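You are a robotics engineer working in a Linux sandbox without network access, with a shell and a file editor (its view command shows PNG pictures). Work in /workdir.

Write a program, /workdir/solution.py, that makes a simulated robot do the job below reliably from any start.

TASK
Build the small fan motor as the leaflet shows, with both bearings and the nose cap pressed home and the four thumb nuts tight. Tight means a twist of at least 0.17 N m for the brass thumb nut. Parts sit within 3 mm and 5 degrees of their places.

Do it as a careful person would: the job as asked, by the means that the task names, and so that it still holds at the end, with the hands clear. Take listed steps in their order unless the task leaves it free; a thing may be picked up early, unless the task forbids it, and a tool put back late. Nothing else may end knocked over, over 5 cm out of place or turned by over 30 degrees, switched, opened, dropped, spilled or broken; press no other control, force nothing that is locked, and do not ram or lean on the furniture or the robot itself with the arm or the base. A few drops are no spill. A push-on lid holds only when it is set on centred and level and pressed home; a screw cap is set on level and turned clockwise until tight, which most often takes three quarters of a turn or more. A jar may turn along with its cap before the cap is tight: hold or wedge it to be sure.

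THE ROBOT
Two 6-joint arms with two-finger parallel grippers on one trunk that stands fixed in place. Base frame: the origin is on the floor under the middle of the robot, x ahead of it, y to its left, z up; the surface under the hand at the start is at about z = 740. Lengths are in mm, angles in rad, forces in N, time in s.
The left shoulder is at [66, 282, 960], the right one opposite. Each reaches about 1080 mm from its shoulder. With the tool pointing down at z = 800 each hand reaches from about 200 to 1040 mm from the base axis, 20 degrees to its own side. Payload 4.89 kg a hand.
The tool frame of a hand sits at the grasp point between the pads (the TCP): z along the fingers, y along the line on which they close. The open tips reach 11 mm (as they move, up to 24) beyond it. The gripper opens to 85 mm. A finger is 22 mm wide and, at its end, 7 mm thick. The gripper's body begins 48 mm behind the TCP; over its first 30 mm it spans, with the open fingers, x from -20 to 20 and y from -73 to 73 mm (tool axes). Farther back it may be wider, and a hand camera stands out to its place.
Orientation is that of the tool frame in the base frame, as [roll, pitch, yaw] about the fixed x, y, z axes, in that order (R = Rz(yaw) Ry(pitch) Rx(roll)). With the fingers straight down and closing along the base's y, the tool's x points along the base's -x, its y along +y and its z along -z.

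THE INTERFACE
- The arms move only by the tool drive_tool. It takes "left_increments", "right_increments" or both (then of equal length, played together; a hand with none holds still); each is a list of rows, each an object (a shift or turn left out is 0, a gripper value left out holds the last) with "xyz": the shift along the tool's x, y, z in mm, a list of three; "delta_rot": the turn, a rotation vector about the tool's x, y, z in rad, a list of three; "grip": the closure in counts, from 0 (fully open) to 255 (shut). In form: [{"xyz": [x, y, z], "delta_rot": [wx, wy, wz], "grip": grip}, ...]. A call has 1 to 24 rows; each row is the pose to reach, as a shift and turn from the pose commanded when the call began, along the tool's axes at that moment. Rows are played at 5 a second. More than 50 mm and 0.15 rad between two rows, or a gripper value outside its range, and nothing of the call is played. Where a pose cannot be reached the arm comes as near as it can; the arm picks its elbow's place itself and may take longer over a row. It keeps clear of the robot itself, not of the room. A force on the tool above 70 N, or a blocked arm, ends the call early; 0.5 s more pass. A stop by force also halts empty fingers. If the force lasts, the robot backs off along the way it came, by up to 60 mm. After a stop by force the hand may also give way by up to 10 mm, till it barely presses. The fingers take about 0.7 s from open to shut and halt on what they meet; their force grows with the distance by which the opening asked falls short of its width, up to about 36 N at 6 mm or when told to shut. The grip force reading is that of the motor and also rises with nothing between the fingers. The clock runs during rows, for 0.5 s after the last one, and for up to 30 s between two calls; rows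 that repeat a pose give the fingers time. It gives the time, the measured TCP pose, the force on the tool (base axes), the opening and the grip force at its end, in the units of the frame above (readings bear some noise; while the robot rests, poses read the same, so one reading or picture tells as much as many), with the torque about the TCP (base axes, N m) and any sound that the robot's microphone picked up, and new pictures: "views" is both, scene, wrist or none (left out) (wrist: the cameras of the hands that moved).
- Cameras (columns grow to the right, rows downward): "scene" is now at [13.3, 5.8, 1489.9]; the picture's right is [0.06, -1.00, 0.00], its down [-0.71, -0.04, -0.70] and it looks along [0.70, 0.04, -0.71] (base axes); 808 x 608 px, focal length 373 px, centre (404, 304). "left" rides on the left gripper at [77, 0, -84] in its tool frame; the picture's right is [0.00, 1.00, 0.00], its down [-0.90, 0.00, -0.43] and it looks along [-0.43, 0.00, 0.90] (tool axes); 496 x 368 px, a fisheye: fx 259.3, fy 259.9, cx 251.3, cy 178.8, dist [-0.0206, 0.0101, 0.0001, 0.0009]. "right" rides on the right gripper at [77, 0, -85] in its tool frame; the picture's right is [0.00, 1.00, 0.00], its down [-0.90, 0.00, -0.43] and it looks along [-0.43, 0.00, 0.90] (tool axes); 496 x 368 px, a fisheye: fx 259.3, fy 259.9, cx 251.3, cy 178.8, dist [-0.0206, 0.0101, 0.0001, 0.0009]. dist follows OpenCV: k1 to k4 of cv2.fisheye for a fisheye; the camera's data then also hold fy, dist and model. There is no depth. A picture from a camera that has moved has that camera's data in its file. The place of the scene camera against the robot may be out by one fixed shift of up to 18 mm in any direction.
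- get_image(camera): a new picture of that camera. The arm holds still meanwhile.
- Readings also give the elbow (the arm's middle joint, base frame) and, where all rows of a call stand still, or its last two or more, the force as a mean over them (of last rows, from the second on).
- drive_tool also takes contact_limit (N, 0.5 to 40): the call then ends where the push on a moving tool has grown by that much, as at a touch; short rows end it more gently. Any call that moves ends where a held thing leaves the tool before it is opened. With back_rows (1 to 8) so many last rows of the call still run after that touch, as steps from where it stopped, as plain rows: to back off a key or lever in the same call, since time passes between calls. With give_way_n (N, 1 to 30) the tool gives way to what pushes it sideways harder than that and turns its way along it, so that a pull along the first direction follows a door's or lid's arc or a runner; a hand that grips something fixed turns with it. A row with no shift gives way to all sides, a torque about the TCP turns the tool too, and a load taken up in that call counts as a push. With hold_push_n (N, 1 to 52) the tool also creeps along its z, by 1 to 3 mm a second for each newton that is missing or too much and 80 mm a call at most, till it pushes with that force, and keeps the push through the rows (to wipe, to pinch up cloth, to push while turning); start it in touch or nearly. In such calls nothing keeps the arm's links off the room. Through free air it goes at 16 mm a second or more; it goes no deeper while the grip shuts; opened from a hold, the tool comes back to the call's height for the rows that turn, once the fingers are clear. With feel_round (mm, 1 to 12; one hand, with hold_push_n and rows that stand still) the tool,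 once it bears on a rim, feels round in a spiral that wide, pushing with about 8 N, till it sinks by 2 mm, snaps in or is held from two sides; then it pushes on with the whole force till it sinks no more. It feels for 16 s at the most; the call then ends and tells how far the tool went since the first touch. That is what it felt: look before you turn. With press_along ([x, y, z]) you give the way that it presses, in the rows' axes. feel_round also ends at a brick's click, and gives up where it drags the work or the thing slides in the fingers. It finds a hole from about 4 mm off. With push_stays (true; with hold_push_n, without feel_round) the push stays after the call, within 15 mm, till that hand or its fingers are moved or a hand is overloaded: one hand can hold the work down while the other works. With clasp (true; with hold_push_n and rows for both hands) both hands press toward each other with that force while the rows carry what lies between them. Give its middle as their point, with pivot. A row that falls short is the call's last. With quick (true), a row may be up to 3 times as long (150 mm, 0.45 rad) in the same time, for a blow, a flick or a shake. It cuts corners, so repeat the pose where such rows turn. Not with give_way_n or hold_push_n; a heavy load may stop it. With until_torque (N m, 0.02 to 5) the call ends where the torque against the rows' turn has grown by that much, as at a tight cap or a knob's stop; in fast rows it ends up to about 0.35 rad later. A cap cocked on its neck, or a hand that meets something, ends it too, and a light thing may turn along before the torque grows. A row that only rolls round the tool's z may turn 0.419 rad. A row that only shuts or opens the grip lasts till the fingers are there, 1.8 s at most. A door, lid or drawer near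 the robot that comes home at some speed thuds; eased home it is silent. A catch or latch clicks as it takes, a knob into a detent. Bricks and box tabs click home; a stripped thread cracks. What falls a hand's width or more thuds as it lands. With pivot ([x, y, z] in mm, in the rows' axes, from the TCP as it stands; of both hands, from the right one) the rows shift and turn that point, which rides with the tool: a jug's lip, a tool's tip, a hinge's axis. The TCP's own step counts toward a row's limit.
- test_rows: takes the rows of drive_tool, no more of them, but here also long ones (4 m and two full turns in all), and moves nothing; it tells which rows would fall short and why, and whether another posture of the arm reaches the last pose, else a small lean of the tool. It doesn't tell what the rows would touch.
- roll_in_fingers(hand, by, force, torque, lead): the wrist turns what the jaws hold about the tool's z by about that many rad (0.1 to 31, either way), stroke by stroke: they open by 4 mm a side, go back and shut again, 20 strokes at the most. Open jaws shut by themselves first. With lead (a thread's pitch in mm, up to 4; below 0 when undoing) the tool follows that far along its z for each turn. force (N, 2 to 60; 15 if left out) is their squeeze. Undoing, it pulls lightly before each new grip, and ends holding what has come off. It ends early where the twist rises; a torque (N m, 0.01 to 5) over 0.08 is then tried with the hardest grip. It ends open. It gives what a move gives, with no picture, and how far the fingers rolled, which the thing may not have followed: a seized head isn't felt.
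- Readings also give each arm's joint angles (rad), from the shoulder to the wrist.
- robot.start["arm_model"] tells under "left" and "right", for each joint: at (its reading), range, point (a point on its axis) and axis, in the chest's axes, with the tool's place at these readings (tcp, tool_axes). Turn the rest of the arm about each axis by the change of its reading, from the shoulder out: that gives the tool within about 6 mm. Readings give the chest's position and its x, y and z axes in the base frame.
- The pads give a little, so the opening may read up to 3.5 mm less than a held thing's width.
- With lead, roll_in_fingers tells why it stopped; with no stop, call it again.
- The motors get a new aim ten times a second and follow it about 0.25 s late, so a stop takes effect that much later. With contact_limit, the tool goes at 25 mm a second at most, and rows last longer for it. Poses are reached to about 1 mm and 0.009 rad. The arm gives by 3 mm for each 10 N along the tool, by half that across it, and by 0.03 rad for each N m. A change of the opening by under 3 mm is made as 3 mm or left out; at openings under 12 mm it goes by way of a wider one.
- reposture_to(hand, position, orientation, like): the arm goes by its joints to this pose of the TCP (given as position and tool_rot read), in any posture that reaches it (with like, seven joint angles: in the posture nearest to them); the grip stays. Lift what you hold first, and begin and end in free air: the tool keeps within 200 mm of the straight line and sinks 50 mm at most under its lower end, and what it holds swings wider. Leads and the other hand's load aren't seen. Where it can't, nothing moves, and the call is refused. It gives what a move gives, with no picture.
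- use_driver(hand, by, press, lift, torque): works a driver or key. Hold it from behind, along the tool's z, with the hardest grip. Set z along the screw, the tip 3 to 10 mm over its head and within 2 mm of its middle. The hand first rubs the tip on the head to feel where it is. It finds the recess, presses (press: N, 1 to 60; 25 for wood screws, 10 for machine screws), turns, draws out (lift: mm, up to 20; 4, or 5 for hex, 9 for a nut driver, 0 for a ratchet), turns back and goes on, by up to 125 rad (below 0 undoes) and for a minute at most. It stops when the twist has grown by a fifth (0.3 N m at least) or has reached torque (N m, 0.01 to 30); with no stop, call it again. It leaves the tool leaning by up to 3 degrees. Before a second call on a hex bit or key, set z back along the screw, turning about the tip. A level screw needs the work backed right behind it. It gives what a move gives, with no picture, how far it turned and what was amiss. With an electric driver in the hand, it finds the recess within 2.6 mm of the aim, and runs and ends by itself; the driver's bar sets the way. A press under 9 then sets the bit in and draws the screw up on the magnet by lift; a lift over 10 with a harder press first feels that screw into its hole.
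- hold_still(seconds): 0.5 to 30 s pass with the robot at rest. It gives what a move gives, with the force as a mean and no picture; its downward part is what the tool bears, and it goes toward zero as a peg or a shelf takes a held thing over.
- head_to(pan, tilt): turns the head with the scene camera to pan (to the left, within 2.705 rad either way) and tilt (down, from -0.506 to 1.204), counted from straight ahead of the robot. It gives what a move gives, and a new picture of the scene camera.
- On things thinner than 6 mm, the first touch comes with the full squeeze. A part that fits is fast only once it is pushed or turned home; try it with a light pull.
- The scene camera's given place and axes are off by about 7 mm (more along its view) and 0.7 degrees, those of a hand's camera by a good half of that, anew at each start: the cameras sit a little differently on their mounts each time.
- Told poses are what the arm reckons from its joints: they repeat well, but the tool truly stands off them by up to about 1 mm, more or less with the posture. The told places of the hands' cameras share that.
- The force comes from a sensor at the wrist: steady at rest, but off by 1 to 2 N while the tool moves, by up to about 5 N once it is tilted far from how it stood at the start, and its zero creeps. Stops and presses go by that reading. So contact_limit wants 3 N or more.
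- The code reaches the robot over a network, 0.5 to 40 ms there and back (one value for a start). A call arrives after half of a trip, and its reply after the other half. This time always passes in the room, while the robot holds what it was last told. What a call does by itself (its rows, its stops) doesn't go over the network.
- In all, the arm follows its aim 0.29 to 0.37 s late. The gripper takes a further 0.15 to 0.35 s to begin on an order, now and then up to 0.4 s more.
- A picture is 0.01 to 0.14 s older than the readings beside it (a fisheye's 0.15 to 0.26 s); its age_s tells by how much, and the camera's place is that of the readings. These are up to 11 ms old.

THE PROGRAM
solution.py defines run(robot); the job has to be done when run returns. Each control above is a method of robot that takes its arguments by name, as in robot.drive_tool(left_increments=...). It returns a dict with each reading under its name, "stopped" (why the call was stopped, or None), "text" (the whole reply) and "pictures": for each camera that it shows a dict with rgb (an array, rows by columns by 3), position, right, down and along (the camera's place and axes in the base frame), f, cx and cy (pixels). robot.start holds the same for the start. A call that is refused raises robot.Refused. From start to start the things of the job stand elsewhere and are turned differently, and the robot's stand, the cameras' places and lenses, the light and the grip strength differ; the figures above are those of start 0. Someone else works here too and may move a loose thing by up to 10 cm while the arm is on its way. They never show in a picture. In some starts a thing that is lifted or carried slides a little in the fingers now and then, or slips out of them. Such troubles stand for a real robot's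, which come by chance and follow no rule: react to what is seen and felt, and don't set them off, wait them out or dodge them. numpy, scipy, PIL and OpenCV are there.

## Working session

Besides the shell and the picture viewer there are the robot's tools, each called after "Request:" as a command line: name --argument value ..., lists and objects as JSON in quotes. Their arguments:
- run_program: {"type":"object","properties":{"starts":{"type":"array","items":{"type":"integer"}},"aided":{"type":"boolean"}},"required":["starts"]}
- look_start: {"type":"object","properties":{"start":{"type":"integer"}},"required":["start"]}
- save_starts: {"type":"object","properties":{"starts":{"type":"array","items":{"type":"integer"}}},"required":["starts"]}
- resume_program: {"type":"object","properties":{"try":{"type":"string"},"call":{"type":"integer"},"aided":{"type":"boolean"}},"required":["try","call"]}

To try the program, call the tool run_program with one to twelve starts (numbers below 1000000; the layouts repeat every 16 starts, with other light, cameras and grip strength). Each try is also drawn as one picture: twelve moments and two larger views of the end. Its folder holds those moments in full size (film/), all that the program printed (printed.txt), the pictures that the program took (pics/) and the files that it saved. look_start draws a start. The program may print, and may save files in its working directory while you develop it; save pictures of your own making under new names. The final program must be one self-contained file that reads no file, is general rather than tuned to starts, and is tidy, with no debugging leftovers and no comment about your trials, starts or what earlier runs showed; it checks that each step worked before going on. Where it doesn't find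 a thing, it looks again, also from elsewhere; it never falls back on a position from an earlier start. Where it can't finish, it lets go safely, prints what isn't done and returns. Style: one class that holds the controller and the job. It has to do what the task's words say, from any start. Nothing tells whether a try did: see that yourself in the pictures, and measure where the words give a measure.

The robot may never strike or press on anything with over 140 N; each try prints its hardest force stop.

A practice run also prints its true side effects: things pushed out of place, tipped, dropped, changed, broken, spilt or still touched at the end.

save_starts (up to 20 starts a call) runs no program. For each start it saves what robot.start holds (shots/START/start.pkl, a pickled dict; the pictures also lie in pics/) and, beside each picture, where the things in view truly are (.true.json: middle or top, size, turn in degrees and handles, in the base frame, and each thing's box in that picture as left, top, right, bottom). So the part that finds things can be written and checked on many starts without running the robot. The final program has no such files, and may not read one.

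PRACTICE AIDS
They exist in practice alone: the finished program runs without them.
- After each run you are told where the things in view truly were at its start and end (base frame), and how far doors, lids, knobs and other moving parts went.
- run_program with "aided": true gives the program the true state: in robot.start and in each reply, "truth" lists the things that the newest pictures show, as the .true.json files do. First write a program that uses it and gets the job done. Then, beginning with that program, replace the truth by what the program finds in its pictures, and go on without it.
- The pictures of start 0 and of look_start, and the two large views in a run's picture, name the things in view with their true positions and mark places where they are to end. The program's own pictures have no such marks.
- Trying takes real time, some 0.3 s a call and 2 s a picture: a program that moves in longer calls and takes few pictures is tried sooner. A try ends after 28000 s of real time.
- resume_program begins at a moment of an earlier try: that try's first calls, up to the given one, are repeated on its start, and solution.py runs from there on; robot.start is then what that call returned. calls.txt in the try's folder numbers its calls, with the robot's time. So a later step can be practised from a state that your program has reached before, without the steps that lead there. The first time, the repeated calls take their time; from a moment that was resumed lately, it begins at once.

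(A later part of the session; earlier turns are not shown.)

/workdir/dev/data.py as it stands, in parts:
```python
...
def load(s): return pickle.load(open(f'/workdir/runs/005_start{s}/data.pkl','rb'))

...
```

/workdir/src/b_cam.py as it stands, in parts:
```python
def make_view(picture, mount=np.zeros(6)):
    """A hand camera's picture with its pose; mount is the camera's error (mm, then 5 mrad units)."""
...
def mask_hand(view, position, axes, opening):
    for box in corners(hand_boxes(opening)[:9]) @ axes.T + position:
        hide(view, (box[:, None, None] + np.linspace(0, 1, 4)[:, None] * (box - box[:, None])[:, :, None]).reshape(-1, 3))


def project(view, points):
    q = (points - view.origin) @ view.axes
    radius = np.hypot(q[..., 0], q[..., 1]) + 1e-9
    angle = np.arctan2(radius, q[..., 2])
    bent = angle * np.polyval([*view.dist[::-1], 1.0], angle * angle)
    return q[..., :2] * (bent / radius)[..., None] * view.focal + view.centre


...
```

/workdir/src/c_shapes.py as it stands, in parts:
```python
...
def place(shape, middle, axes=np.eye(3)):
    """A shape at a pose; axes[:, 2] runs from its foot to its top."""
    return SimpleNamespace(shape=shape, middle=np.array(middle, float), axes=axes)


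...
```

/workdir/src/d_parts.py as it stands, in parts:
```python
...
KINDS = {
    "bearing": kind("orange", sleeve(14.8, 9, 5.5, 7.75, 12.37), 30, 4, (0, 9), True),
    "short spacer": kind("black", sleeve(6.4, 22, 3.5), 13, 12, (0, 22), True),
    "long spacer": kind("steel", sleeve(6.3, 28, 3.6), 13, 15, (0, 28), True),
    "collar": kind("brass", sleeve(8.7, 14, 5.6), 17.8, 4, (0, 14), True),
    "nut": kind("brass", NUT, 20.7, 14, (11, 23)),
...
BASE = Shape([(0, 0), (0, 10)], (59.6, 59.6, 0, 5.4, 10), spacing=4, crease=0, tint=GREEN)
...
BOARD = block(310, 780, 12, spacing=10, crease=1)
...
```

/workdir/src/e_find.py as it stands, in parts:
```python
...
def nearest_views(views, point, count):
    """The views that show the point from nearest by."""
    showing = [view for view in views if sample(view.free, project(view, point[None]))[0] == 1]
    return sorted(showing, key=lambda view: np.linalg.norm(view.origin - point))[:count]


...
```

```bash
cd /workdir; ls runs/012_start2; cut -c1-230 runs/012_start2/log.txt | head -150
```

```text
calls.txt
film
film.png
log.txt
pics
printed.txt
solution.py
views.pkl
c8 v7 t23 calibrate left [709.61 -20.03 757.  ] -1.65 [ 0.77 -1.54  1.42 -0.28  1.41 -0.18] 0.95
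c16 v14 t48 calibrate right [709.82 -19.87 757.  ] -1.25 [ 1.7  -2.63  2.11  1.84  1.09  0.78] 0.95
c30 v38 t79 found fan [ 769.7 -184.6  763. ] tilt 0 m 0.58 [true [ 0.3 -3.4 -0. ] t0]
c30 v38 t79 found stator [571.8   4.  770.5] tilt 0 m 0.69 [true [ 0.2 -0.  -0.5] t0]
c30 v38 t79 found plate [ 566.7 -240.8  760.9] tilt 0 m 0.85 [true [ 0.3 -0.2  0.1] t0]
c30 v38 t79 found bearing [638.4 207.  756.5] tilt 0 m 0.86 [true [ 0.6  0.  -0.5] t0]
c30 v38 t79 found short spacer [565.3 330.1 763. ] tilt 0 m 0.79 [true [ 0.7 -0.1 -0. ] t0]
c30 v38 t79 found nut [ 720.8 -343.6  764. ] tilt 0 m 0.79 [true [ 0.2 -0.4 -0. ] t0]
c30 v38 t79 found short spacer [783.8 281.3 763. ] tilt 0 m 0.78 [true [ 0.2 -0.3 -0. ] t0]
c30 v38 t79 found short spacer [564.4 248.2 763. ] tilt 0 m 0.77 [true [ 0.6 -0.2 -0. ] t0]
c30 v38 t79 found nut [ 651.7 -305.6  764. ] tilt 0 m 0.77 
c30 v38 t79 found cap [ 922.1 -325.2  751. ] tilt 90 m 0.77 
c30 v38 t79 found short spacer [616.4 361.  763. ] tilt 0 m 0.75 [true [ 0.6  0.  -0. ] t0]
c30 v38 t79 found collar [848.6 342.2 759. ] tilt 0 m 0.75 [true [ 0.4 -0.2 -0. ] t0]
c30 v38 t79 found nut [ 535.8 -387.7  752. ] tilt 0 m 0.74 
c30 v38 t79 found nut [ 640.4 -448.9  752. ] tilt 180 m 0.74 
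c30 v38 t79 found long spacer [ 764.8 -435.6  754. ] tilt 0 m 0.71 [true [ 0.2 -0.4 -0. ] t0]
c30 v38 t79 found long spacer [ 727.8 -389.6  766. ] tilt 0 m 0.70 [true [ 0.2 -0.4 -0. ] t0]
c30 v38 t79 found long spacer [ 562.8 -311.6  766. ] tilt 0 m 0.68 [true [ 0.2 -0.4 -0. ] t0]
c30 v38 t79 found long spacer [ 865.4 -220.6  754. ] tilt 0 m 0.55 [true [ 0.6 -0.4 -0. ] t0]
c30 v38 t79 found long spacer [691.6 300.2 758.3] tilt 90 m 0.37 
c30 v38 t79 found long spacer [ 690.7 -423.5  753.2] tilt 97 m 0.32 
c30 v38 t79 found long spacer [ 934.3 -147.5  746.3] tilt 90 m 0.30 
c30 v38 t79 found long spacer [691.  384.  753.3] tilt 98 m 0.29 
c30 v38 t79 found long spacer [863.6 -94.9 746.3] tilt 90 m 0.26 
c30 v38 t79 === STEP 0 bearing
c32 v40 t117 examine bearing [638.6 207.2 756.5] tilt 0 m 0.81 [true [ 0.4 -0.2 -0.5] t0] [ 0.16  0.21 -0.  ] (0.80 0.71)
c32 v40 t117 plan left True [638.6  207.18 779.16] -0.79 -0.00 48 (14.96 4.23 1.81) 5.35
c33 v41 t121 examine bearing [638.6 207.1 756.5] tilt 0 m 0.84 [true [ 0.4 -0.1 -0.5] t0] [-0.01 -0.06 -0.  ] (0.80 0.71 0.79)
c33 v41 t121 plan left True [638.59 207.12 779.16] -0.79 -0.00 48 (15.00 4.23 1.81) 5.36
c35 v42 t127 at part bearing [638.6 207.1 756.5] tilt 0 m 0.84 [true [ 0.4 -0.1 -0.5] t0] [ 0.11 -0.42 -0.16] [0.7]
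c36 v42 t129 held name=bearing middle=[ 0.45  0.   22.5 ] axes=[[-1.  0. -0.]| [ 0.  1.  0.]| [ 0.  0. -1.]] width=30 lean=0.00 twist=0.00 29.40 38.00
c37 v43 t130 hold bearing [ 0.18 -0.    0.08] 0.00 0.68 0.69 0.76
c37 v43 t130 carried bearing [638.6 206.7 781.2] tilt 0 m 0.00 [true [ 0.4  0.3 -0.2] t0]
c38 v44 t134 hold bearing [-0.03  0.    0.25] -0.00 0.70 0.70 0.79
c38 v44 t134 carried bearing [709.4 -20.3 870.5] tilt 0 m 0.00 [true [0.6 0.3 0.5] t0]
c38 v44 t134 base [-0.19  0.05  0.  ] -0.21 1.00
c40 v44 t140 mouth bearing [709.3 -20.6 785.6] tilt 0 m 0.00 [true [ 0.7  0.6 -0.6] t0] [ 0.25  0.59 -0.  ] 0.00
c42 v44 t143 STOP stopped in row 5 (left hand): the force on the tool changed by as much as was asked; the commanded pose now li [710.1 -19.6 801.3] (0.20 -0.10 -0.50) 29.40
c42 v44 t143 lowered 774.30 772 (0.20 -0.10 -0.50)
c44 v44 t145 STOP stopped in row 4 (left hand): the force on the tool changed by as much as was asked; the commanded pose now li [710.1 -19.9 799.6] (-0.20 0.20 1.10) 29.40
c44 v44 t145 lowered 772.60 772 (-0.20 0.20 1.10)
c48 v44 t152 STOP stopped in row 6 (left hand): the force on the tool changed by as much as was asked; the commanded pose now li [710.1 -19.9 803.2] (-0.30 -0.20 1.00) 0.00
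c49 v44 t155 press 20 1.09 (-3.40 2.70 21.10)
c50 v44 t157 press 37 -0.01 (-10.10 6.10 37.70)
c51 v44 t158 OFF AIM [  0.2  -0.1 -12. ]
c52 v44 t161 OFF AIM [-1.   0.1 -6. ]
c52 v45 t161 confirm bearing [709.5 -20.  773.5] tilt 0 m 0.00 [true [0.5 0.  0.5] t0] 0.79 126.97
c52 v45 t161 === STEP 1 short spacer
c54 v47 t170 examine short spacer [565.4 330.  763. ] tilt 0 m 0.76 [true [ 0.6 -0.  -0. ] t0] [ 0.06 -0.11  0.  ] (0.64 0.65)
c54 v47 t170 plan left True [565.4  330.03 787.98] -0.52 -0.00 31 (9.80 9.25 2.12) -5.82
c55 v48 t174 examine short spacer [565.4 330.  763. ] tilt 0 m 0.81 [true [ 0.6 -0.  -0. ] t0] [ 0.03 -0.02  0.  ] (0.64 0.65 0.66)
c55 v48 t174 plan left True [565.43 330.01 787.98] -0.52 -0.00 31 (9.78 9.25 2.12) -5.81
c57 v49 t178 at part short spacer [565.4 330.  763. ] tilt 0 m 0.81 [true [ 0.6 -0.  -0. ] t0] [ 0.57 -0.41 -0.78] [0.64]
c58 v49 t180 held name=short spacer middle=[ 0.6  0.  24.3] axes=[[-1.  0.  0.]| [ 0.  1.  0.]| [-0.  0. -1.]] width=13 lean=-0.00 twist=0.00 12.50 37.20
c59 v50 t182 hold short spacer [-0.21 -0.    0.27] -0.01 0.34 0.34 0.55
c59 v50 t182 carried short spacer [564.8 329.9 788.6] tilt 0 m 0.00 [true [ 0.2  0.1 -0.6] t1]
c60 v51 t187 hold short spacer [-0.07  0.    0.19] -0.01 0.28 0.30 0.60
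c60 v51 t187 carried short spacer [676.6 -51.6 877.6] tilt 0 m 0.00 [true [ 0.4  0.6 -0.6] t0]
c60 v51 t187 base [0.31 0.02 0.  ] 1.02 0.90
c62 v51 t189 mouth short spacer [678.9 -51.1 869.7] tilt 0 m 0.00 [true [0.1 0.1 0.3] t0] [-0.4   0.12 -0.  ] 0.79
c65 v51 t198 lowered 769.20 769.20 (-0.20 0.20 0.30)
c67 v52 t202 confirm short spacer [678.6 -51.  775. ] tilt 0 m 0.00 [true [ 0.4 -0.   0. ] t0] 0.45 41.45
c67 v52 t202 === STEP 2 short spacer
c69 v54 t211 examine short spacer [783.7 280.9 763. ] tilt 0 m 0.75 [true [ 0.3  0.1 -0. ] t0] [-0.09 -0.37 -0.  ] (0.64 0.63)
c69 v54 t211 plan left True [783.71 280.89 787.98] -0.00 -0.00 31 (20.00 9.25 1.39) -5.62
c70 v55 t215 examine short spacer [783.7 281.  763. ] tilt 0 m 0.80 [true [ 0.3  0.  -0. ] t0] [-0.06  0.11  0.  ] (0.64 0.63 0.64)
c70 v55 t215 plan left True [783.65 281.   787.98] -0.00 -0.00 31 (20.00 9.25 1.39) -5.62
c72 v56 t219 at part short spacer [783.7 281.  763. ] tilt 0 m 0.80  [-0.15  0.2   0.22] [-0.03]
c73 v56 t221 MISS 0.22 0.00
c79 v60 t234 found short spacer [754.5 225.5 763. ] tilt 0 m 0.76 [true [ 0.5  0.5 -0. ] t0]
c79 v60 t234 SETBACK the fingers missed the short spacer
c79 v60 t234 === STEP 2 short spacer
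c81 v62 t249 examine short spacer [564.7 247.9 763. ] tilt 0 m 0.75 [true [ 0.3  0.1 -0. ] t0] [ 0.34 -0.27  0.  ] (0.64 0.63)
c81 v62 t249 plan left True [564.71 247.89 787.98] -0.00 -0.00 31 (10.47 9.25 2.06) -4.96
c82 v63 t252 examine short spacer [564.7 247.9 763. ] tilt 0 m 0.79 [true [ 0.3  0.1 -0. ] t0] [-0.02 -0.03  0.  ] (0.64 0.63 0.62)
c82 v63 t252 plan left True [564.69 247.86 787.98] -0.00 -0.00 31 (10.44 9.25 2.06) -4.96
c84 v64 t256 at part short spacer [564.7 247.9 763. ] tilt 0 m 0.79 [true [ 0.3  0.1 -0. ] t0] [ 0.01 -0.16 -0.18] [0.59]
c85 v64 t259 held name=short spacer middle=[ 0.06  0.   24.9 ] axes=[[-1.  0. -0.]| [ 0.  1.  0.]| [ 0.  0. -1.]] width=13 lean=0.00 twist=0.00 12.80 38.20
c86 v65 t260 hold short spacer [-0.1   0.    0.29] -0.02 0.34 0.36 0.60
c86 v65 t260 carried short spacer [564.7 247.5 787.9] tilt 0 m 0.00 [true [0.3 0.5 0.1] t1]
c87 v66 t264 hold short spacer [-0.06  0.    0.36] -0.01 0.39 0.42 0.59
c87 v66 t264 carried short spacer [740.8  11.2 877. ] tilt 0 m 0.00 [true [ 0.2 -0.2  0. ] t0]
c87 v66 t264 base [-0.24  0.15  0.  ] 0.50 0.93
c89 v66 t267 mouth short spacer [740.8  11.2 869.8] tilt 0 m 0.00 [true [ 0.2 -0.2  0.2] t0] [-0.14 -0.23 -0.  ] 0.79
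c92 v66 t276 lowered 769.00 768.60 (-0.40 0.30 0.10)
c94 v67 t280 confirm short spacer [740.6  11.  775. ] tilt 0 m 0.00 [true [0.4 0.  0. ] t0] 0.49 41.50
c94 v67 t280 === STEP 3 short spacer
c96 v69 t290 examine short spacer [754.2 225.8 763. ] tilt 0 m 0.74 [true [ 0.8  0.2 -0. ] t0] [-0.25  0.29 -0.  ] (0.63 0.63)
c96 v69 t290 plan left True [754.22 225.83 787.98] -0.00 -0.00 31 (20.00 9.25 1.45) -4.52
c97 v70 t293 examine short spacer [754.3 225.8 763. ] tilt 0 m 0.79 [true [ 0.7  0.2 -0. ] t0] [ 0.05 -0.05  0.  ] (0.63 0.63 0.64)
c97 v70 t293 plan left True [754.26 225.79 787.98] -0.00 -0.00 31 (20.00 9.25 1.45) -4.52
c99 v71 t298 at part short spacer [754.3 225.8 763. ] tilt 0 m 0.79 [true [ 0.7  0.2 -0. ] t0] [0.74 0.11 0.02] [0.51]
c100 v71 t300 held name=short spacer middle=[ 0.74 -0.   25.  ] axes=[[-1.  0.  0.]| [ 0.  1.  0.]| [-0.  0. -1.]] width=13 lean=-0.00 twist=0.00 12.80 37.90
c101 v72 t302 hold short spacer [-0.29  0.    0.19] -0.01 0.33 0.33 0.51
c101 v72 t302 carried short spacer [753.9 225.9 788.3] tilt 0 m 0.00 [true [ 0.1  0.1 -0.3] t0]
c102 v73 t305 hold short spacer [-0.29  0.    0.22] -0.02 0.38 0.39 0.64
c102 v73 t305 carried short spacer [678.5  11.  877.3] tilt 0 m 0.00 [true [ 0.5  0.  -0.3] t0]
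c102 v73 t305 base [0.28 0.01 0.  ] 1.05 0.92
c104 v73 t308 mouth short spacer [678.5  10.8 870. ] tilt 0 m 0.00 [true [ 0.5  0.2 -0. ] t0] [ 0.17  0.33 -0.  ] 0.79
c107 v73 t317 lowered 768.30 768.50 (-0.20 0.20 0.10)
c109 v74 t321 confirm short spacer [678.7  11.1 775. ] tilt 0 m 0.00 [true [ 0.3 -0.1  0. ] t0] 0.42 41.37
c109 v74 t321 === STEP 4 short spacer
c111 v76 t330 examine short spacer [616.7 360.9 763. ] tilt 0 m 0.73 [true [ 0.3  0.1 -0. ] t0] [ 0.28 -0.11  0.  ] (0.64 0.61)
c111 v76 t330 plan left True [616.67 360.89 787.98] -0.00 -0.00 31 (20.00 9.25 1.98) -7.22
c112 v77 t334 examine short spacer [616.6 360.8 763. ] tilt 0 m 0.79 [true [ 0.4  0.2 -0. ] t0] [-0.04 -0.05 -0.  ] (0.64 0.61 0.64)
c112 v77 t334 plan left True [616.64 360.84 787.98] -0.00 -0.00 31 (20.00 9.25 1.98) -7.22
c114 v78 t338 at part short spacer [616.6 360.8 763. ] tilt 0 m 0.79 [true [ 0.4  0.2 -0. ] t0] [-0.44 -0.04  0.12] [0.58]
c115 v78 t341 held name=short spacer middle=[-0.44 -0.   25.2 ] axes=[[-1.  0.  0.]| [ 0.  1.  0.]| [-0.  0. -1.]] width=13 lean=-0.00 twist=0.00 12.20 37.80
c116 v79 t343 hold short spacer [-0.1   0.    0.27] -0.00 0.27 0.26 0.47
c116 v79 t343 carried short spacer [616.3 360.8 787.5] tilt 0 m 0.00 [true [-0.3  0.2  0.5] t1]
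c117 v80 t347 hold short spacer [0.01 0.   0.34] -0.01 0.34 0.35 0.60
c117 v80 t347 carried short spacer [740.5 -51.2 876.9] tilt 0 m 0.00 [true [0.5 0.2 0.1] t1]
c117 v80 t347 base [0.02 0.14 0.  ] 0.24 0.92
c119 v80 t350 mouth short spacer [740.7 -51.4 869.7] tilt 0 m 0.00 [true [0.3 0.4 0.3] t1] [-0.12  0.49 -0.  ] 0.79
c122 v80 t359 lowered 768.50 768.30 (-0.50 0.30 -0.10)
c124 v81 t363 confirm short spacer [740.6 -50.9 775. ] tilt 0 m 0.00 [true [ 0.4 -0.1  0. ] t0] 0.45 41.54
c124 v81 t363 === STEP 5 stator
c126 v83 t373 examine stator [571.7   4.  770.5] tilt 0 m 0.68 [true [ 0.3  0.  -0.5] t0] [-0.1  -0.05  0.  ] (0.66 0.66)
c126 v83 t373 plan left True [571.66   3.97 775.88] 0.24 0.00 85 (20.00 14.05 1.67) 0.27
c127 v84 t377 examine stator [571.6   3.9 770.5] tilt 0 m 0.70 [true [ 0.4  0.1 -0.5] t0] [-0.03 -0.02 -0.  ] (0.66 0.66 0.68)
c127 v84 t377 plan left True [571.62   3.94 775.88] 0.24 0.00 85 (20.00 14.05 1.67) 0.27
c129 v85 t382 at part stator [571.6   3.9 770.5] tilt 0 m 0.70 [true [ 0.4  0.1 -0.5] t0] [-0.02 -0.24  0.02] [0.56]
c130 v85 t384 held name=stator middle=[-0.18 -0.    5.5 ] axes=[[-1.  0. -0.]| [ 0.  1.  0.]| [ 0.  0. -1.]] width=80 lean=0.00 twist=0.00 80.00 37.90
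c131 v86 t386 hold stator [ 0.38  0.   -0.17] -0.00 0.65 0.65 0.65
c131 v86 t386 carried stator [572.   4. 795.] tilt 0 m 0.00 [true [ 0.  0. -0.] t0]
c132 v87 t389 hold stator [ 0.54  0.   -0.56] -0.00 0.66 0.66 0.65
c132 v87 t389 carried stator [710.1 -20.1 884.4] tilt 0 m 0.00 [true [-0.1  0.1 -0.4] t0]
c132 v87 t389 base [-0.11  0.1   0.  ] 0.66 0.99
c134 v87 t392 mouth stator [710.2 -20.1 866.9] tilt 0 m 0.00 [true [0.8 0.1 0.1] t0] [-0.58  0.22 -0.  ] 0.00
c137 v87 t400 STOP stopped in row 13 (left hand): the force on the tool changed by as much as was asked; the commanded pose now l [709.5 -19.8 799.5] (-0.40 -0.10 -4.30) 80.00
c137 v87 t400 lowered 775.50 775 (-0.40 -0.10 -4.30)
c139 v88 t404 confirm stator [709.6 -19.9 793.5] tilt 0 m 0.00 [true [ 0.4 -0.1  0.5] t0] 0.59 261.74
c139 v88 t404 === STEP 6 rotor
c153 v112 t436 found fan [ 769.5 -184.6  763. ] tilt 0 m 0.55 [true [ 0.5 -3.4 -0. ] t0]
c153 v112 t436 found plate [ 566.7 -240.7  760.9] tilt 0 m 0.85 [true [ 0.3 -0.3  0.1] t0]
c153 v112 t436 found nut [ 720.7 -343.7  764. ] tilt 0 m 0.78 [true [ 0.3 -0.3 -0. ] t0]
c153 v112 t436 found nut [ 651.9 -305.7  764. ] tilt 0 m 0.78 
c153 v112 t436 found cap [ 921.6 -325.3  751. ] tilt 90 m 0.76 
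c153 v112 t436 found collar [848.7 342.  759. ] tilt 0 m 0.76 [true [ 0.3 -0.  -0. ] t0]
c153 v112 t436 found nut [ 640.3 -449.   752. ] tilt 180 m 0.75 [true [ 0.7 -0.  -0. ] t180]
c153 v112 t436 found nut [ 535.7 -387.8  752. ] tilt 0 m 0.74 
c153 v112 t436 found long spacer [ 727.5 -389.9  766. ] tilt 0 m 0.70 [true [ 0.5 -0.1 -0. ] t0]
c153 v112 t436 found long spacer [ 764.6 -435.6  754. ] tilt 0 m 0.70 [true [ 0.4 -0.4 -0. ] t0]
c153 v112 t436 found long spacer [ 562.9 -311.7  766. ] tilt 0 m 0.69 [true [ 0.1 -0.3 -0. ] t0]
c153 v112 t436 found long spacer [ 865.3 -220.6  754. ] tilt 0 m 0.57 [true [ 0.7 -0.4 -0. ] t0]
c153 v112 t436 found long spacer [691.7 300.2 758.3] tilt 90 m 0.37 
c153 v112 t436 found long spacer [691.3 384.  753.3] tilt 100 m 0.30 
c153 v112 t436 found long spacer [ 690.9 -423.8  753.2] tilt 98 m 0.30 
c153 v112 t436 found long spacer [748.1 382.1 741.5] tilt 89 m 0.26 
```

View /workdir/runs/012_start6/film.png

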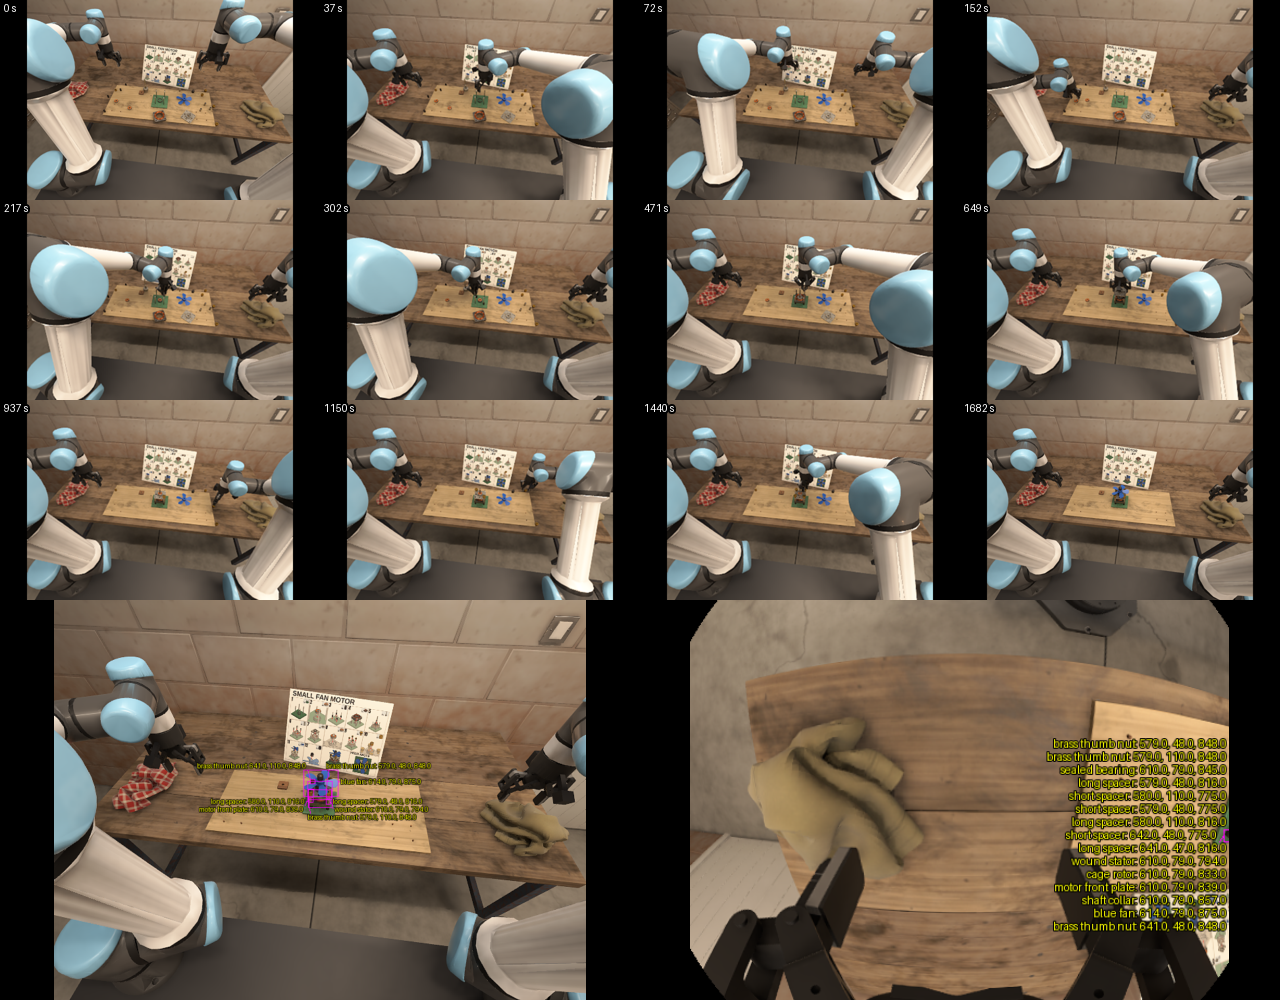

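```bash
cd /workdir; grep -v -E " (found|carried|plan) " runs/012_start6/log.txt | sed -n '60,400p' | cut -c1-175 | grep -v -E "held|examine" | head -170
```

```text
c108 v77 t338 at part short spacer [766.3 395.1 751. ] tilt 0 m 0.75 [true [-0.3  0.9 -0. ] t0] [-0.16 -0.32  0.72] [0.56]
c110 v78 t342 hold short spacer [-0.17  0.    0.09] -0.00 0.28 0.29 0.40
c111 v79 t347 hold short spacer [-0.58 -0.   -0.05] -0.00 0.29 0.33 0.58
c111 v79 t347 base [-0.08 -0.23  0.  ] -0.04 0.95
c113 v79 t349 mouth short spacer [642.   48.  870.3] tilt 0 m 0.00 [true [-0.  -0.  -0.3] t1] [-0.68  0.4  -0.  ] -0.52
c116 v79 t358 lowered 767.90 767.91 (-0.10 0.50 -0.30)
c118 v80 t362 confirm short spacer [641.4  48.4 775. ] tilt 0 m 0.00 [true [-0.4  0.6  0. ] t0] 0.43 40.56
c118 v80 t362 === STEP 5 stator
c123 v84 t380 at part stator [468.5  66.4 770.5] tilt 0 m 0.70 [true [-0.5  0.6 -0.5] t0] [-0.35 -0.18  0.22] [0.61]
c125 v85 t384 hold stator [-0.17  0.    0.45] -0.01 0.59 0.57 0.53
c126 v86 t387 hold stator [ 0.41  0.   -0.89] -0.00 0.59 0.60 0.58
c126 v86 t387 base [-0.   -0.03  0.  ] -2.20 1.00
c128 v86 t390 mouth stator [611.   78.7 866.8] tilt 0 m 0.00 [true [0.  0.3 0.2] t0] [-0.71  0.57 -0.  ] 0.00
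c131 v86 t398 STOP stopped in row 13 (left hand): the force on the tool changed by as much as was asked; the commanded pose now l [609.3  79.5 799.8] (0.00 0.40 -4.80) 80.20
c131 v86 t398 lowered 775.60 775 (0.00 0.40 -4.80)
c133 v87 t402 confirm stator [610.3  79.3 793.5] tilt 0 m 0.00 [true [-0.3  0.7  0.5] t0] 0.63 265.31
c133 v87 t402 === STEP 6 rotor
c139 v91 t422 at part rotor [711.2 207.  815.3] tilt 0 m 0.58 [true [-0.2  1.  -0.3] t0] [ 0.28 -0.18  0.2 ] [0.51]
c141 v92 t426 hold rotor [-0.67  0.    0.2 ] 0.00 0.51 0.53 0.57
c142 v93 t430 hold rotor [0.26 0.   0.4 ] -0.01 0.49 0.50 0.66
c142 v93 t430 base [-0.26  0.25  0.  ] 0.71 0.99
c144 v93 t435 mouth rotor [610.1  78.9 856.5] tilt 0 m 0.00 [true [-0.1  0.1  0.5] t0] [ 0.07  0.74 -0.  ] 0.00
c146 v93 t439 STOP stopped in row 11 (left hand): the force on the tool changed by as much as was asked; the commanded pose now l [610.7  79.5 889.3] (0.30 0.20 -1.70) 9.50
c146 v93 t439 lowered 770.00 770 (0.30 0.20 -1.70)
c148 v94 t443 confirm rotor [610.2  79.4 833.2] tilt 0 m 0.00 [true [-0.2  0.6 -0.2] t0] 0.60 158.61
c148 v94 t443 === STEP 7 long spacer
c154 v98 t462 at part long spacer [ 580.7 -290.   766. ] tilt 0 m 0.64 [true [-0.7  1.  -0. ] t0] [-0.12  0.26 -0.78] [0.43]
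c156 v99 t466 hold long spacer [0.17 0.   0.15] -0.01 0.26 0.29 0.29
c157 v100 t470 hold long spacer [0.25 0.   0.27] 0.01 0.26 0.25 0.47
c157 v100 t470 base [ 0.31 -0.38  0.  ] 1.67 0.79
c159 v100 t474 mouth long spacer [580.4  48.  872. ] tilt 0 m 0.00 [true [-0.4  0.  -0. ] t0] [-0.93 -0.18 -0.  ] 0.26
c161 v100 t480 STOP stopped in row 21 (right hand): the force on the tool changed by as much as was asked; the commanded pose now  [579.6  48.6 840.5] (0.60 0.80 1.20) 12.90
c161 v100 t480 lowered 802.20 802 (0.60 0.80 1.20)
c163 v101 t484 confirm long spacer [579.5  47.8 816. ] tilt 0 m 0.00 [true [-0.5  0.2  0. ] t0] 0.43 42.89
c163 v101 t484 === STEP 8 long spacer
c168 v105 t501 at part long spacer [ 560.7 -220.1  766. ] tilt 0 m 0.66 [true [-0.7  1.1 -0. ] t0] [-0.17 -0.18 -0.48] [0.43]
c170 v106 t506 hold long spacer [0.14 0.   0.2 ] -0.01 0.29 0.32 0.34
c171 v107 t510 hold long spacer [0.35 0.   0.6 ] -0.03 0.19 0.26 0.31
c171 v107 t510 base [ 0.01 -0.15  0.  ] 0.02 0.81
c173 v107 t514 mouth long spacer [641.4 109.3 872.7] tilt 0 m 0.00 [true [-0.4 -0.3  0.3] t0] [ 0.1   0.45 -0.  ] 0.26
c175 v107 t520 STOP stopped in row 22 (right hand): the force on the tool changed by as much as was asked; the commanded pose now  [641.6 110.6 840.4] (-0.20 0.20 1.40) 12.90
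c175 v107 t520 lowered 802.00 802 (-0.20 0.20 1.40)
c177 v108 t524 confirm long spacer [641.5 109.7 816. ] tilt 0 m 0.00 [true [-0.5  0.3  0. ] t0] 0.26 42.78
c177 v108 t524 === STEP 9 long spacer
c182 v112 t541 at part long spacer [ 616.7 -257.   766. ] tilt 0 m 0.65 [true [-0.7  1.  -0. ] t0] [-0.35 -0.11 -1.08] [0.47]
c184 v113 t545 hold long spacer [0.23 0.   0.2 ] -0.02 0.23 0.27 0.35
c185 v114 t550 hold long spacer [-0.29  0.   -0.22] 0.01 0.25 0.23 0.58
c185 v114 t550 base [ 0.17 -0.1   0.  ] 1.82 0.83
c187 v114 t554 mouth long spacer [579.4 110.1 872.1] tilt 0 m 0.00 [true [-0.4 -0.1 -0.1] t0] [ 0.08 -0.41 -0.  ] -0.26
c189 v114 t557 STOP stopped in row 6 (right hand): the force on the tool changed by as much as was asked; the commanded pose now l [579.2 110.2 886.4] (0.00 -0.10 -0.10) 12.90
c189 v114 t557 lowered 848.40 802 (0.00 -0.10 -0.10)
c191 v114 t560 STOP stopped in row 8 (right hand): the force on the tool changed by as much as was asked; the commanded pose now l [579.  110.1 872.5] (0.40 0.40 -0.60) 12.90
c191 v114 t560 lowered 834.50 802 (0.40 0.40 -0.60)
c193 v114 t563 STOP stopped in row 4 (right hand): the force on the tool changed by as much as was asked; the commanded pose now l [579.2 110.5 871.5] (0.00 0.50 0.60) 12.90
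c193 v114 t563 lowered 833.50 802 (0.00 0.50 0.60)
c194 v114 t570 FELT [580.23 111.21 801.7 ] nce the first touch: [0.6, 1.0, -0.1]|chest position: [0.0, -0.0, 959.9]|chest axes: [[1.0, 0.0, 0.0001], [0.0, 1.0, 0.0], [-0.0001,
c195 v114 t572 STOP stopped in row 3 (right hand): the force on the tool changed by as much as was asked; the commanded pose now l [580.1 111.5 839.7] (-0.70 -0.40 1.50) 12.90
c195 v114 t572 lowered 801.70 802 (-0.70 -0.40 1.50)
c197 v115 t576 confirm long spacer [579.5 109.7 816. ] tilt 0 m 0.00 [true [0.5 1.3 0. ] t0] 0.44 42.68
c197 v115 t576 === STEP 10 long spacer
c203 v119 t598 at part long spacer [741.7 -68.9 766. ] tilt 0 m 0.54 [true [-0.7  0.9 -0. ] t0] [ 0.37 -0.26  0.42] [0.35]
c205 v120 t602 hold long spacer [-0.12  0.    0.06] -0.01 0.23 0.24 0.33
c206 v121 t606 hold long spacer [-0.28  0.    0.02] -0.01 0.25 0.26 0.38
c206 v121 t606 base [ 0.01 -0.17  0.  ] -0.47 0.83
c208 v121 t610 mouth long spacer [641.4  47.5 873.5] tilt 0 m 0.00 [true [-0.4  0.5 -0.5] t0] [ 0.14  0.09 -0.  ] -0.26
c210 v121 t616 STOP stopped in row 22 (right hand): the force on the tool changed by as much as was asked; the commanded pose now  [641.9  48.1 841.4] (-0.40 0.50 1.40) 12.90
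c210 v121 t616 lowered 802.00 802 (-0.40 0.50 1.40)
c212 v122 t620 confirm long spacer [641.5  47.7 816. ] tilt 0 m 0.00 [true [-0.5  0.3  0. ] t0] 0.36 42.77
c212 v122 t620 === STEP 11 plate
c217 v126 t637 at part plate [ 501.4 -132.   760.9] tilt 0 m 0.76 [true [-0.4  1.   0.1] t0] [-0.06  0.06  0.42] [0.69]
c219 v127 t641 hold plate [-0.03  0.   -0.72] -0.00 0.55 0.60 0.59
c220 v128 t645 hold plate [-1.46  0.   -0.42] -0.02 0.16 0.43 0.50
c220 v128 t645 base [0.03 0.09 0.  ] -0.17 1.00
c222 v128 t649 mouth plate [611.   78.1 868.3] tilt 0 m 0.00 [true [ 1.  -0.1 -0.3] t0] [-0.5   0.55 -0.  ] 0.00
c224 v128 t652 STOP stopped in row 6 (right hand): the force on the tool changed by as much as was asked; the commanded pose now l [610.5  79.4 863.6] (-0.50 -0.60 -0.90) 80.2
c224 v128 t652 lowered 849.00 832.90 (-0.50 -0.60 -0.90)
c226 v128 t655 STOP stopped in row 4 (right hand): the force on the tool changed by as much as was asked; the commanded pose now l [610.4  79.2 864.3] (-0.20 -0.90 -1.10) 80.2
c226 v128 t655 lowered 849.70 832.90 (-0.20 -0.90 -1.10)
c227 v128 t661 FELT [608.33  79.51 834.3 ] ent since the first touch: [-1.7, -0.1, 0.1]|chest position: [0.0, -0.0, 959.9]|chest axes: [[1.0, 0.0, 0.0], [0.0, 1.0, 0.0], [0.0,
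c228 v128 t663 lowered 834.30 832.90 (0.20 -0.70 2.30)
c230 v129 t667 confirm plate [610.5  78.7 838.8] tilt 0 m 0.00 [true [-0.5  0.3  0.1] t0] 0.49 206.20
c230 v129 t667 === STEP 12 bearing
c236 v133 t688 at part bearing [593.2 331.1 756.5] tilt 0 m 0.83 [true [-0.2  0.9 -0.5] t0] [ 0.17 -0.25 -0.06] [0.66]
c238 v134 t692 hold bearing [-0.19 -0.   -0.26] 0.01 0.66 0.67 0.54
c239 v135 t696 hold bearing [-0.13 -0.    0.08] 0.01 0.68 0.68 0.54
c239 v135 t696 base [ 0.2  -0.04  0.  ] 2.02 0.70
c241 v135 t699 mouth bearing [610.   79.3 906.1] tilt 0 m 0.00 [true [-0.  -0.3 -0.1] t0] [ 0.23  0.12 -0.  ] 0.00
c243 v135 t705 STOP stopped in row 21 (left hand): the force on the tool changed by as much as was asked; the commanded pose now l [610.4  79.5 873.1] (0.00 -0.70 -0.30) 29.60
c243 v135 t705 lowered 845.90 844 (0.00 -0.70 -0.30)
c247 v135 t712 STOP stopped in row 6 (left hand): the force on the tool changed by as much as was asked; the commanded pose now li [610.4  79.5 875.7] (-0.90 0.10 1.70) 14.40
c248 v135 t714 press 20 1.34 (-4.10 1.40 20.00)
c249 v135 t716 press 37 0.24 (-7.50 1.60 37.90)
c250 v135 t718 OFF AIM [  0.    0.2 -11.9]
c251 v135 t720 OFF AIM [-0.2  0.3 -4.6]
c251 v136 t720 confirm bearing [610.3  79.4 845.5] tilt 0 m 0.00 [true [-0.3  0.6  0.5] t0] 0.53 127.79
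c251 v136 t720 === STEP 13 nut
c257 v140 t741 at part nut [ 709.8 -246.2  764. ] tilt 0 m 0.80  [0.34 0.65 0.14] [0.59]
c259 v141 t745 hold nut [-0.47  0.   -0.24] -0.00 0.44 0.45 0.38
c260 v142 t749 hold nut [0.04 0.   0.07] -0.00 0.37 0.37 0.33
c260 v142 t749 base [ 0.22 -0.24  0.  ] 2.37 0.97
c262 v142 t753 mouth nut [579.8  47.4 870.8] tilt 0 m 0.00  [-0.09  0.16 -0.  ] 0.26
c264 v142 t756 STOP stopped in row 8 (right hand): the force on the tool changed by as much as was asked; the commanded pose now l [579.9  48.6 879.6] (0.00 -0.30 1.50) 20.90
c264 v142 t756 lowered 841.70 842 (0.00 -0.30 1.50)
c267 v142 t825 roll 18.15 7 [578.6  48.  878.1] 2.72 None
c268 v142 t890 roll 15.71 6 [579.1  48.8 876.1] 2.71 None
c269 v142 t925 roll 3.68 4 [579.4  48.7 875.9] 0.40 the twist at the wrist rose to the torque asked for
c270 v143 t927 confirm nut [579.6  47.6 848. ] tilt 0 m 0.00  0.65 51.55
c270 v143 t927 === STEP 14 nut
c275 v147 t945 at part nut [ 613.6 -322.9  752. ] tilt 0 m 0.77  [-0.12  0.13 -0.36] [0.59]
c277 v148 t949 hold nut [-0.41  0.    0.03] -0.00 0.49 0.49 0.42
c278 v149 t954 hold nut [-0.18  0.    0.28] -0.00 0.47 0.48 0.47
c278 v149 t954 base [-0.42 -0.11  0.  ] 2.81 0.99
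c280 v149 t958 mouth nut [641.2 109.6 870.1] tilt 0 m 0.00  [ 0.27  0.06 -0.  ] 0.26
c282 v149 t962 STOP stopped in row 8 (right hand): the force on the tool changed by as much as was asked; the commanded pose now l [641.3 110.5 879.5] (-0.20 0.10 0.60) 20.90
c282 v149 t962 lowered 842.10 842 (-0.20 0.10 0.60)
c285 v149 t1029 roll 17.98 7 [640.6 110.7 878.6] 2.57 None
c286 v149 t1092 roll 15.71 6 [641.1 110.5 876.5] 2.57 None
c287 v149 t1126 roll 3.49 4 [641.5 110.9 876.3] 0.24 the twist at the wrist rose to the torque asked for
c288 v150 t1128 confirm nut [641.4 109.6 848. ] tilt 0 m 0.00  0.62 51.34
c288 v150 t1128 === STEP 15 nut
c294 v154 t1150 at part nut [ 770.7 -280.9  752. ] tilt 0 m 0.77 [true [-0.7  0.9 -0. ] t0] [ 0.69 -0.33  0.14] [0.59]
c296 v155 t1154 hold nut [-0.72  0.   -0.17] 0.00 0.46 0.48 0.54
c297 v156 t1159 hold nut [-0.2  -0.    0.01] -0.01 0.43 0.43 0.46
c297 v156 t1159 base [ 0.16 -0.52  0.  ] 1.04 0.95
c299 v156 t1164 mouth nut [579.6 109.6 871.1] tilt 0 m 0.00 [true [-0.6  0.4 -0.1] t1] [-0.21 -0.24 -0.  ] -0.26
c301 v156 t1167 STOP stopped in row 9 (right hand): the force on the tool changed by as much as was asked; the commanded pose now l [579.9 110.2 879.5] (-0.60 1.30 -0.20) 20.5
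c301 v156 t1167 lowered 841.40 842 (-0.60 1.30 -0.20)
c304 v156 t1235 roll 17.45 7 [578.3 110.2 878.4] 2.61 None
c305 v156 t1300 roll 15.71 6 [578.6 110.3 875.7] 2.61 None
c306 v156 t1336 roll 4.38 4 [578.1 110.  876.1] -0.12 the twist at the wrist rose to the torque asked for
c307 v157 t1338 confirm nut [579.4 109.4 848. ] tilt 0 m 0.00 [true [-0.4  0.6  0. ] t0] 0.63 51.46
c307 v157 t1338 === STEP 16 nut
c312 v161 t1356 at part nut [ 462.7 -318.9  752. ] tilt 0 m 0.75  [0.31 0.43 0.84] [0.57]
c314 v162 t1360 hold nut [-0.11  0.   -0.03] -0.00 0.42 0.42 0.41
c315 v163 t1365 hold nut [-0.53  0.   -0.17] -0.01 0.46 0.45 0.51
c315 v163 t1365 base [-0.36 -0.56  0.  ] 1.78 0.89
c317 v163 t1369 mouth nut [641.3  47.7 871.4] tilt 0 m 0.00  [ 0.2  -0.34 -0.  ] -0.26
c319 v163 t1373 STOP stopped in row 9 (right hand): the force on the tool changed by as much as was asked; the commanded pose now l [641.8  47.9 880.7] (-0.90 -0.40 0.50) 20.5
c319 v163 t1373 lowered 841.90 842 (-0.90 -0.40 0.50)
c322 v163 t1440 roll 17.63 7 [640.8  47.9 877.5] 2.68 None
c323 v163 t1504 roll 15.71 6 [641.8  48.5 877.1] 2.67 None
c324 v163 t1540 roll 3.94 4 [640.9  48.1 877. ] -0.27 the twist at the wrist rose to the torque asked for
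c325 v164 t1542 confirm nut [641.5  47.3 848. ] tilt 0 m 0.00  0.64 51.39
c325 v164 t1542 === STEP 17 collar
c331 v168 t1561 at part collar [686.5 454.9 759. ] tilt 0 m 0.74 [true [-0.5  1.1 -0. ] t0] [-0.08  0.28  0.23] [0.6]
c333 v169 t1565 hold collar [-0.12  0.   -0.19] 0.00 0.35 0.36 0.56
c334 v170 t1569 hold collar [ 0.08  0.   -0.04] 0.00 0.33 0.33 0.54
c334 v170 t1569 base [-0.32 -0.97  0.  ] -0.23 0.74
c336 v170 t1572 mouth collar [609.3  77.9 909.3] tilt 0 m 0.00 [true [-0.3  0.1 -0.3] t0] [ 0.66  0.48 -0.  ] 0.00
c338 v170 t1578 STOP stopped in row 21 (left hand): the force on the tool changed by as much as was asked; the commanded pose now l [610.1  79.  878.1] (-1.30 -0.50 1.10) 17.9
c338 v170 t1578 lowered 849.90 850 (-1.30 -0.50 1.10)
c340 v171 t1581 confirm collar [609.9  78.4 857. ] tilt 0 m 0.00 [true [0.1 0.6 0. ] t0] 0.37 52.99
c340 v171 t1581 === STEP 18 fan
c346 v175 t1601 at part fan [ 650.6 -104.4  763. ] tilt 0 m 0.40 [true [ 3.4  1.4 -0. ] t0] [-0.37 -0.1   0.21] [0.24]
c348 v176 t1604 hold fan [ 0.02 -0.    0.41] -0.01 0.17 0.19 0.26
c349 v177 t1608 hold fan [0.02 0.   0.04] -0.01 0.16 0.18 0.32
c349 v177 t1608 base [0.34 0.25 0.  ] -2.60 0.58
c351 v177 t1610 mouth fan [610.2  76.8 913.1] tilt 0 m 0.00 [true [ 3.8 -0.8 -0.1] t0] [ 0.02  0.55 -0.  ] -0.29
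c353 v177 t1613 STOP stopped in row 5 (right hand): the force on the tool changed by as much as was asked; the commanded pose now l [610.   78.7 932.3] (-0.50 -0.10 -0.40) 31.
c353 v177 t1613 lowered 894.00 864 (-0.50 -0.10 -0.40)
c355 v177 t1618 STOP stopped in row 14 (right hand): the force on the tool changed by as much as was asked; the commanded pose now  [609.9  78.5 902.2] (-0.30 0.50 -0.20) 31.9
c355 v177 t1618 lowered 863.90 864 (-0.30 0.50 -0.20)
c357 v178 t1621 confirm fan [610.2  77.4 875. ] tilt 0 m 0.00 [true [2.8 0.6 0. ] t0] 0.26 82.53
c357 v178 t1621 === STEP 19 cap
c363 v182 t1643 at part cap [ 745.  -177.1  763.5] tilt 0 m 0.77  [ 0.18  0.34 -0.4 ] [0.55]
c365 v183 t1647 hold cap [-0.16  0.    0.04] -0.00 0.42 0.42 0.59
c366 v184 t1651 hold cap [-0.52  0.    0.28] -0.01 0.33 0.34 0.45
c366 v184 t1651 base [0.24 0.46 0.  ] -0.05 0.70
c368 v184 t1654 mouth cap [610.2  77.5 913.4] tilt 0 m 0.00  [ 0.05  0.01 -0.  ] 0.00
c370 v184 t1657 STOP stopped in row 5 (right hand): the force on the tool changed by as much as was asked; the commanded pose now l [610.5  78.  923.1] (0.10 0.70 -0.10) 21.30
```

```bash
cd /workdir; head -20 runs/012_start6/calls.txt | cut -c1-250; ls runs/012_start6/pics | wc -l; du -sh runs/012_start6; df -h /workdir | tail -1; cat dev/data.py; cat dev/t2.py | head -40
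```

```text
1 2.7 s drive_tool
2 5.5 s drive_tool
3 7.4 s drive_tool
4 11.7 s drive_tool
5 14.5 s drive_tool
6 17.2 s drive_tool
7 19.9 s drive_tool
8 22.7 s drive_tool
9 27.1 s drive_tool
10 30.4 s drive_tool
11 32.3 s drive_tool
12 36.6 s drive_tool
13 39.4 s drive_tool
14 42.1 s drive_tool
15 44.8 s drive_tool
16 47.6 s drive_tool
17 52.0 s drive_tool
18 55.3 s drive_tool
19 57.2 s drive_tool
20 59.2 s drive_tool
378
91M	runs/012_start6
/dev/vda        252G  3.0G   79G   4% /
import pickle,glob,time,json,sys
for _f in sorted(glob.glob('/workdir/src/[a-g]_*.py')): exec(compile(open(_f).read(),_f,'exec'))
np.set_printoptions(suppress=True,linewidth=200,precision=2)
STARTS=[16,19,21,23,24,25,26,27,28,29,30,31]
M=pickle.load(open('/workdir/dev/mounts.pkl','rb'))
def load(s): return pickle.load(open(f'/workdir/runs/005_start{s}/data.pkl','rb'))

def views_of(s,d,tag,hands=HANDS):
    out=[]
    for l in d['log']:
        if l['tag']==tag:
            for h,p in l['pics'].items():
                if h in hands:
                    v=make_view(p,M[str(s),h][3:]); r=l['r']; v.thing=l.get('thing')
                    mask_hand(v,np.array(r[h+'_position']),Rotation.from_euler('xyz',r[h+'_tool_rot']).as_matrix(),r[h+'_opening']); out.append(v)
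    return out
def png(view,scale=1):
    return cv2.resize(view.rgb[...,::-1].clip(0,255).astype(np.uint8),None,fx=scale,fy=scale,interpolation=cv2.INTER_CUBIC)
from data import *
NAMES={'short spacer':'short spacer','long spacer':'long spacer','shaft collar':'collar','sealed bearing':'bearing','brass thumb nut':'nut','wound stator':'stator','motor front plate':'plate','cage rotor':'rotor','blue fan':'fan'}
def draw(thing,v,h=None,sz=220):
    pts,px,nm,w=seen_edges(thing,v); c=project(v,thing.middle)
    h=h or int(max(20,np.abs(px-c).max()*1.2)); k=sz/(2*h)
    A=np.array([[k,0,sz/2-k*c[0]],[0,k,sz/2-k*c[1]]]); im=cv2.warpAffine((v.rgb[...,::-1]*1.3).clip(0,255).astype(np.uint8),A,(sz,sz),flags=cv2.INTER_CUBIC)
    for p,ww in zip(px,w):
        if ww>0.05: cv2.circle(im,tuple(((A[:,:2]@p+A[:,2])*8).astype(int).tolist()),6,(0,255,0) if ww>0.55 else (255,255,0),-1,cv2.LINE_AA,3)
    return im
if __name__=='__main__':
    d=load(25); V=views_of(25,d,'close'); out=[]; done=set()
    for i in range(0,len(V),3):
        t=V[i].thing; n=NAMES[t['name']]
        if t['tilt']==0 and n not in done:
            done.add(n); sh=KINDS[n].shape
            th=place(sh,[*t['centre'][:2],t['foot_top_z'][0]+sh.height/2],turn(UP*np.radians(t['yaw'])))
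            t0=time.time(); q=fit(th,V[i:i+3],np.diag([3,3,1,.001,.001,.05]),(5,3,2,2)); s,L=support(th,V[i:i+3])
            print(n,th.middle-t['centre'],round(q,2),s/L,round(L),round(time.time()-t0,3))
            out.append(np.vstack([draw(th,v) for v in V[i:i+3]]))
    cv2.imwrite('../m0.png',np.hstack(out))
```

```bash
cd /workdir
cat > dev/runs.py <<'E'
from data import *
from t2 import draw
def records(run):
    out=[]
    with open(f'/workdir/runs/{run}/views.pkl','rb') as f:
        try:
            while True: out.append(pickle.load(f))
        except (EOFError,pickle.UnpicklingError): pass
    return out
class Run:
    def __init__(s,run):
        s.name=run; s.R=records(run); s.V={r['n']:r for r in s.R if r['tag']=='view'}; s.T=[r for r in s.R if r['tag']!='view']
        s.wood=s.T[0]['wood'] if s.T else {}
        s.board=place(BOARD,*s.T[0]['board']) if s.T else None
    def view(s,n):
        r=s.V[n]; pic=dict(r['pic']); pic['rgb']=cv2.imdecode(pic['rgb'],1)
        v=make_view(pic,r['mount']); mask_hand(v,*r['pose'],r['opening']); v.wood=s.wood.get(r['hand']); v.hand=r['hand']; v.pose=r['pose']; v.n=n; v.opening=r['opening']; v.truth=r['truth']
        return v
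    def views(s,a,b): return [s.view(n) for n in range(a,b+1)]
    def base(s,t=None,hand='left'): return place(BASE,*(t or s.T[0])['base'][hand])
    def thing(s,t):
        th=place(KINDS[t['name']].shape,t['middle'],t['axes'].copy()); th.name=t['name']; return th
def crop(v,p,h=40,sz=220):
    c=project(v,np.array(p,float)); k=sz/(2*h)
    A=np.array([[k,0,sz/2-k*c[0]],[0,k,sz/2-k*c[1]]]); return cv2.warpAffine((v.rgb[...,::-1]*1.2).clip(0,255).astype(np.uint8),A,(sz,sz),flags=cv2.INTER_CUBIC)
E
cd dev; cat > u1.py <<'E'
from runs import *
r=Run('012_start2'); V=r.views(15,38)
rows=[]
for p in ([692,300,756],[773,167,790]):
    rows.append(np.hstack([crop(v,p,45) for v in nearest_views(V,np.array(p,float),5)]))
cv2.imwrite('../m0.png',np.vstack(rows))
for run in ('012_start2','012_start6','012_start14'):
    r=Run(run); last={}
    for n,v in r.V.items():
        for t in v['truth'] or []:
            k=t['name'],t.get('id')
        if n==20: print([ (k,t[k]) for t in v['truth'][:1] for k in t])
E
python3 u1.py; grep -E "SETBACK|MISS|FELT|UNHANDLED|put down|REFOUND" ../runs/012_start{6,14}/log.txt | cut -c1-160
```

```text
[('name', 'short spacer'), ('centre', [565.0, 248.0, 763.0]), ('size', [13.0, 13.0, 22.0]), ('yaw', -124.0), ('tilt', 0), ('foot_top_z', [752.0, 774.0])]
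[('name', 'short spacer'), ('centre', [766.0, 396.0, 751.0]), ('size', [13.0, 13.0, 22.0]), ('yaw', 139.0), ('tilt', 0), ('foot_top_z', [740.0, 762.0])]
[('name', 'long spacer'), ('centre', [665.0, -270.0, 766.0]), ('size', [13.0, 13.0, 28.0]), ('yaw', -36.0), ('tilt', 0), ('foot_top_z', [752.0, 780.0])]
../runs/012_start6/log.txt:c37 v45 t129 SETBACK the bearing is not where it was
../runs/012_start6/log.txt:c194 v114 t570 FELT [580.23 111.21 801.7 ] nce the first touch: [0.6, 1.0, -0.1]|chest position: [0.0, -0.0, 959.9]|chest axes: [[1.0
../runs/012_start6/log.txt:c227 v128 t661 FELT [608.33  79.51 834.3 ] ent since the first touch: [-1.7, -0.1, 0.1]|chest position: [0.0, -0.0, 959.9]|chest axes
../runs/012_start6/log.txt:c373 v184 t1662 FELT [610.82  79.1  887.1 ] st touch: [0.3, 0.9, -7.3]|chest position: [0.0, 0.2, 959.9]|chest axes: [[1.0, 0.0, 0.00
../runs/012_start14/log.txt:c103 v71 t319 put down [694.65 195.37 752.  ] 0.00 0.26 True
../runs/012_start14/log.txt:c175 v104 t524 put down [694.79 -14.63 752.  ] 0.00 0.00 True
../runs/012_start14/log.txt:c285 v151 t999 put down [ 694.9  -179.63  752.  ] 0.00 0.00 True
```

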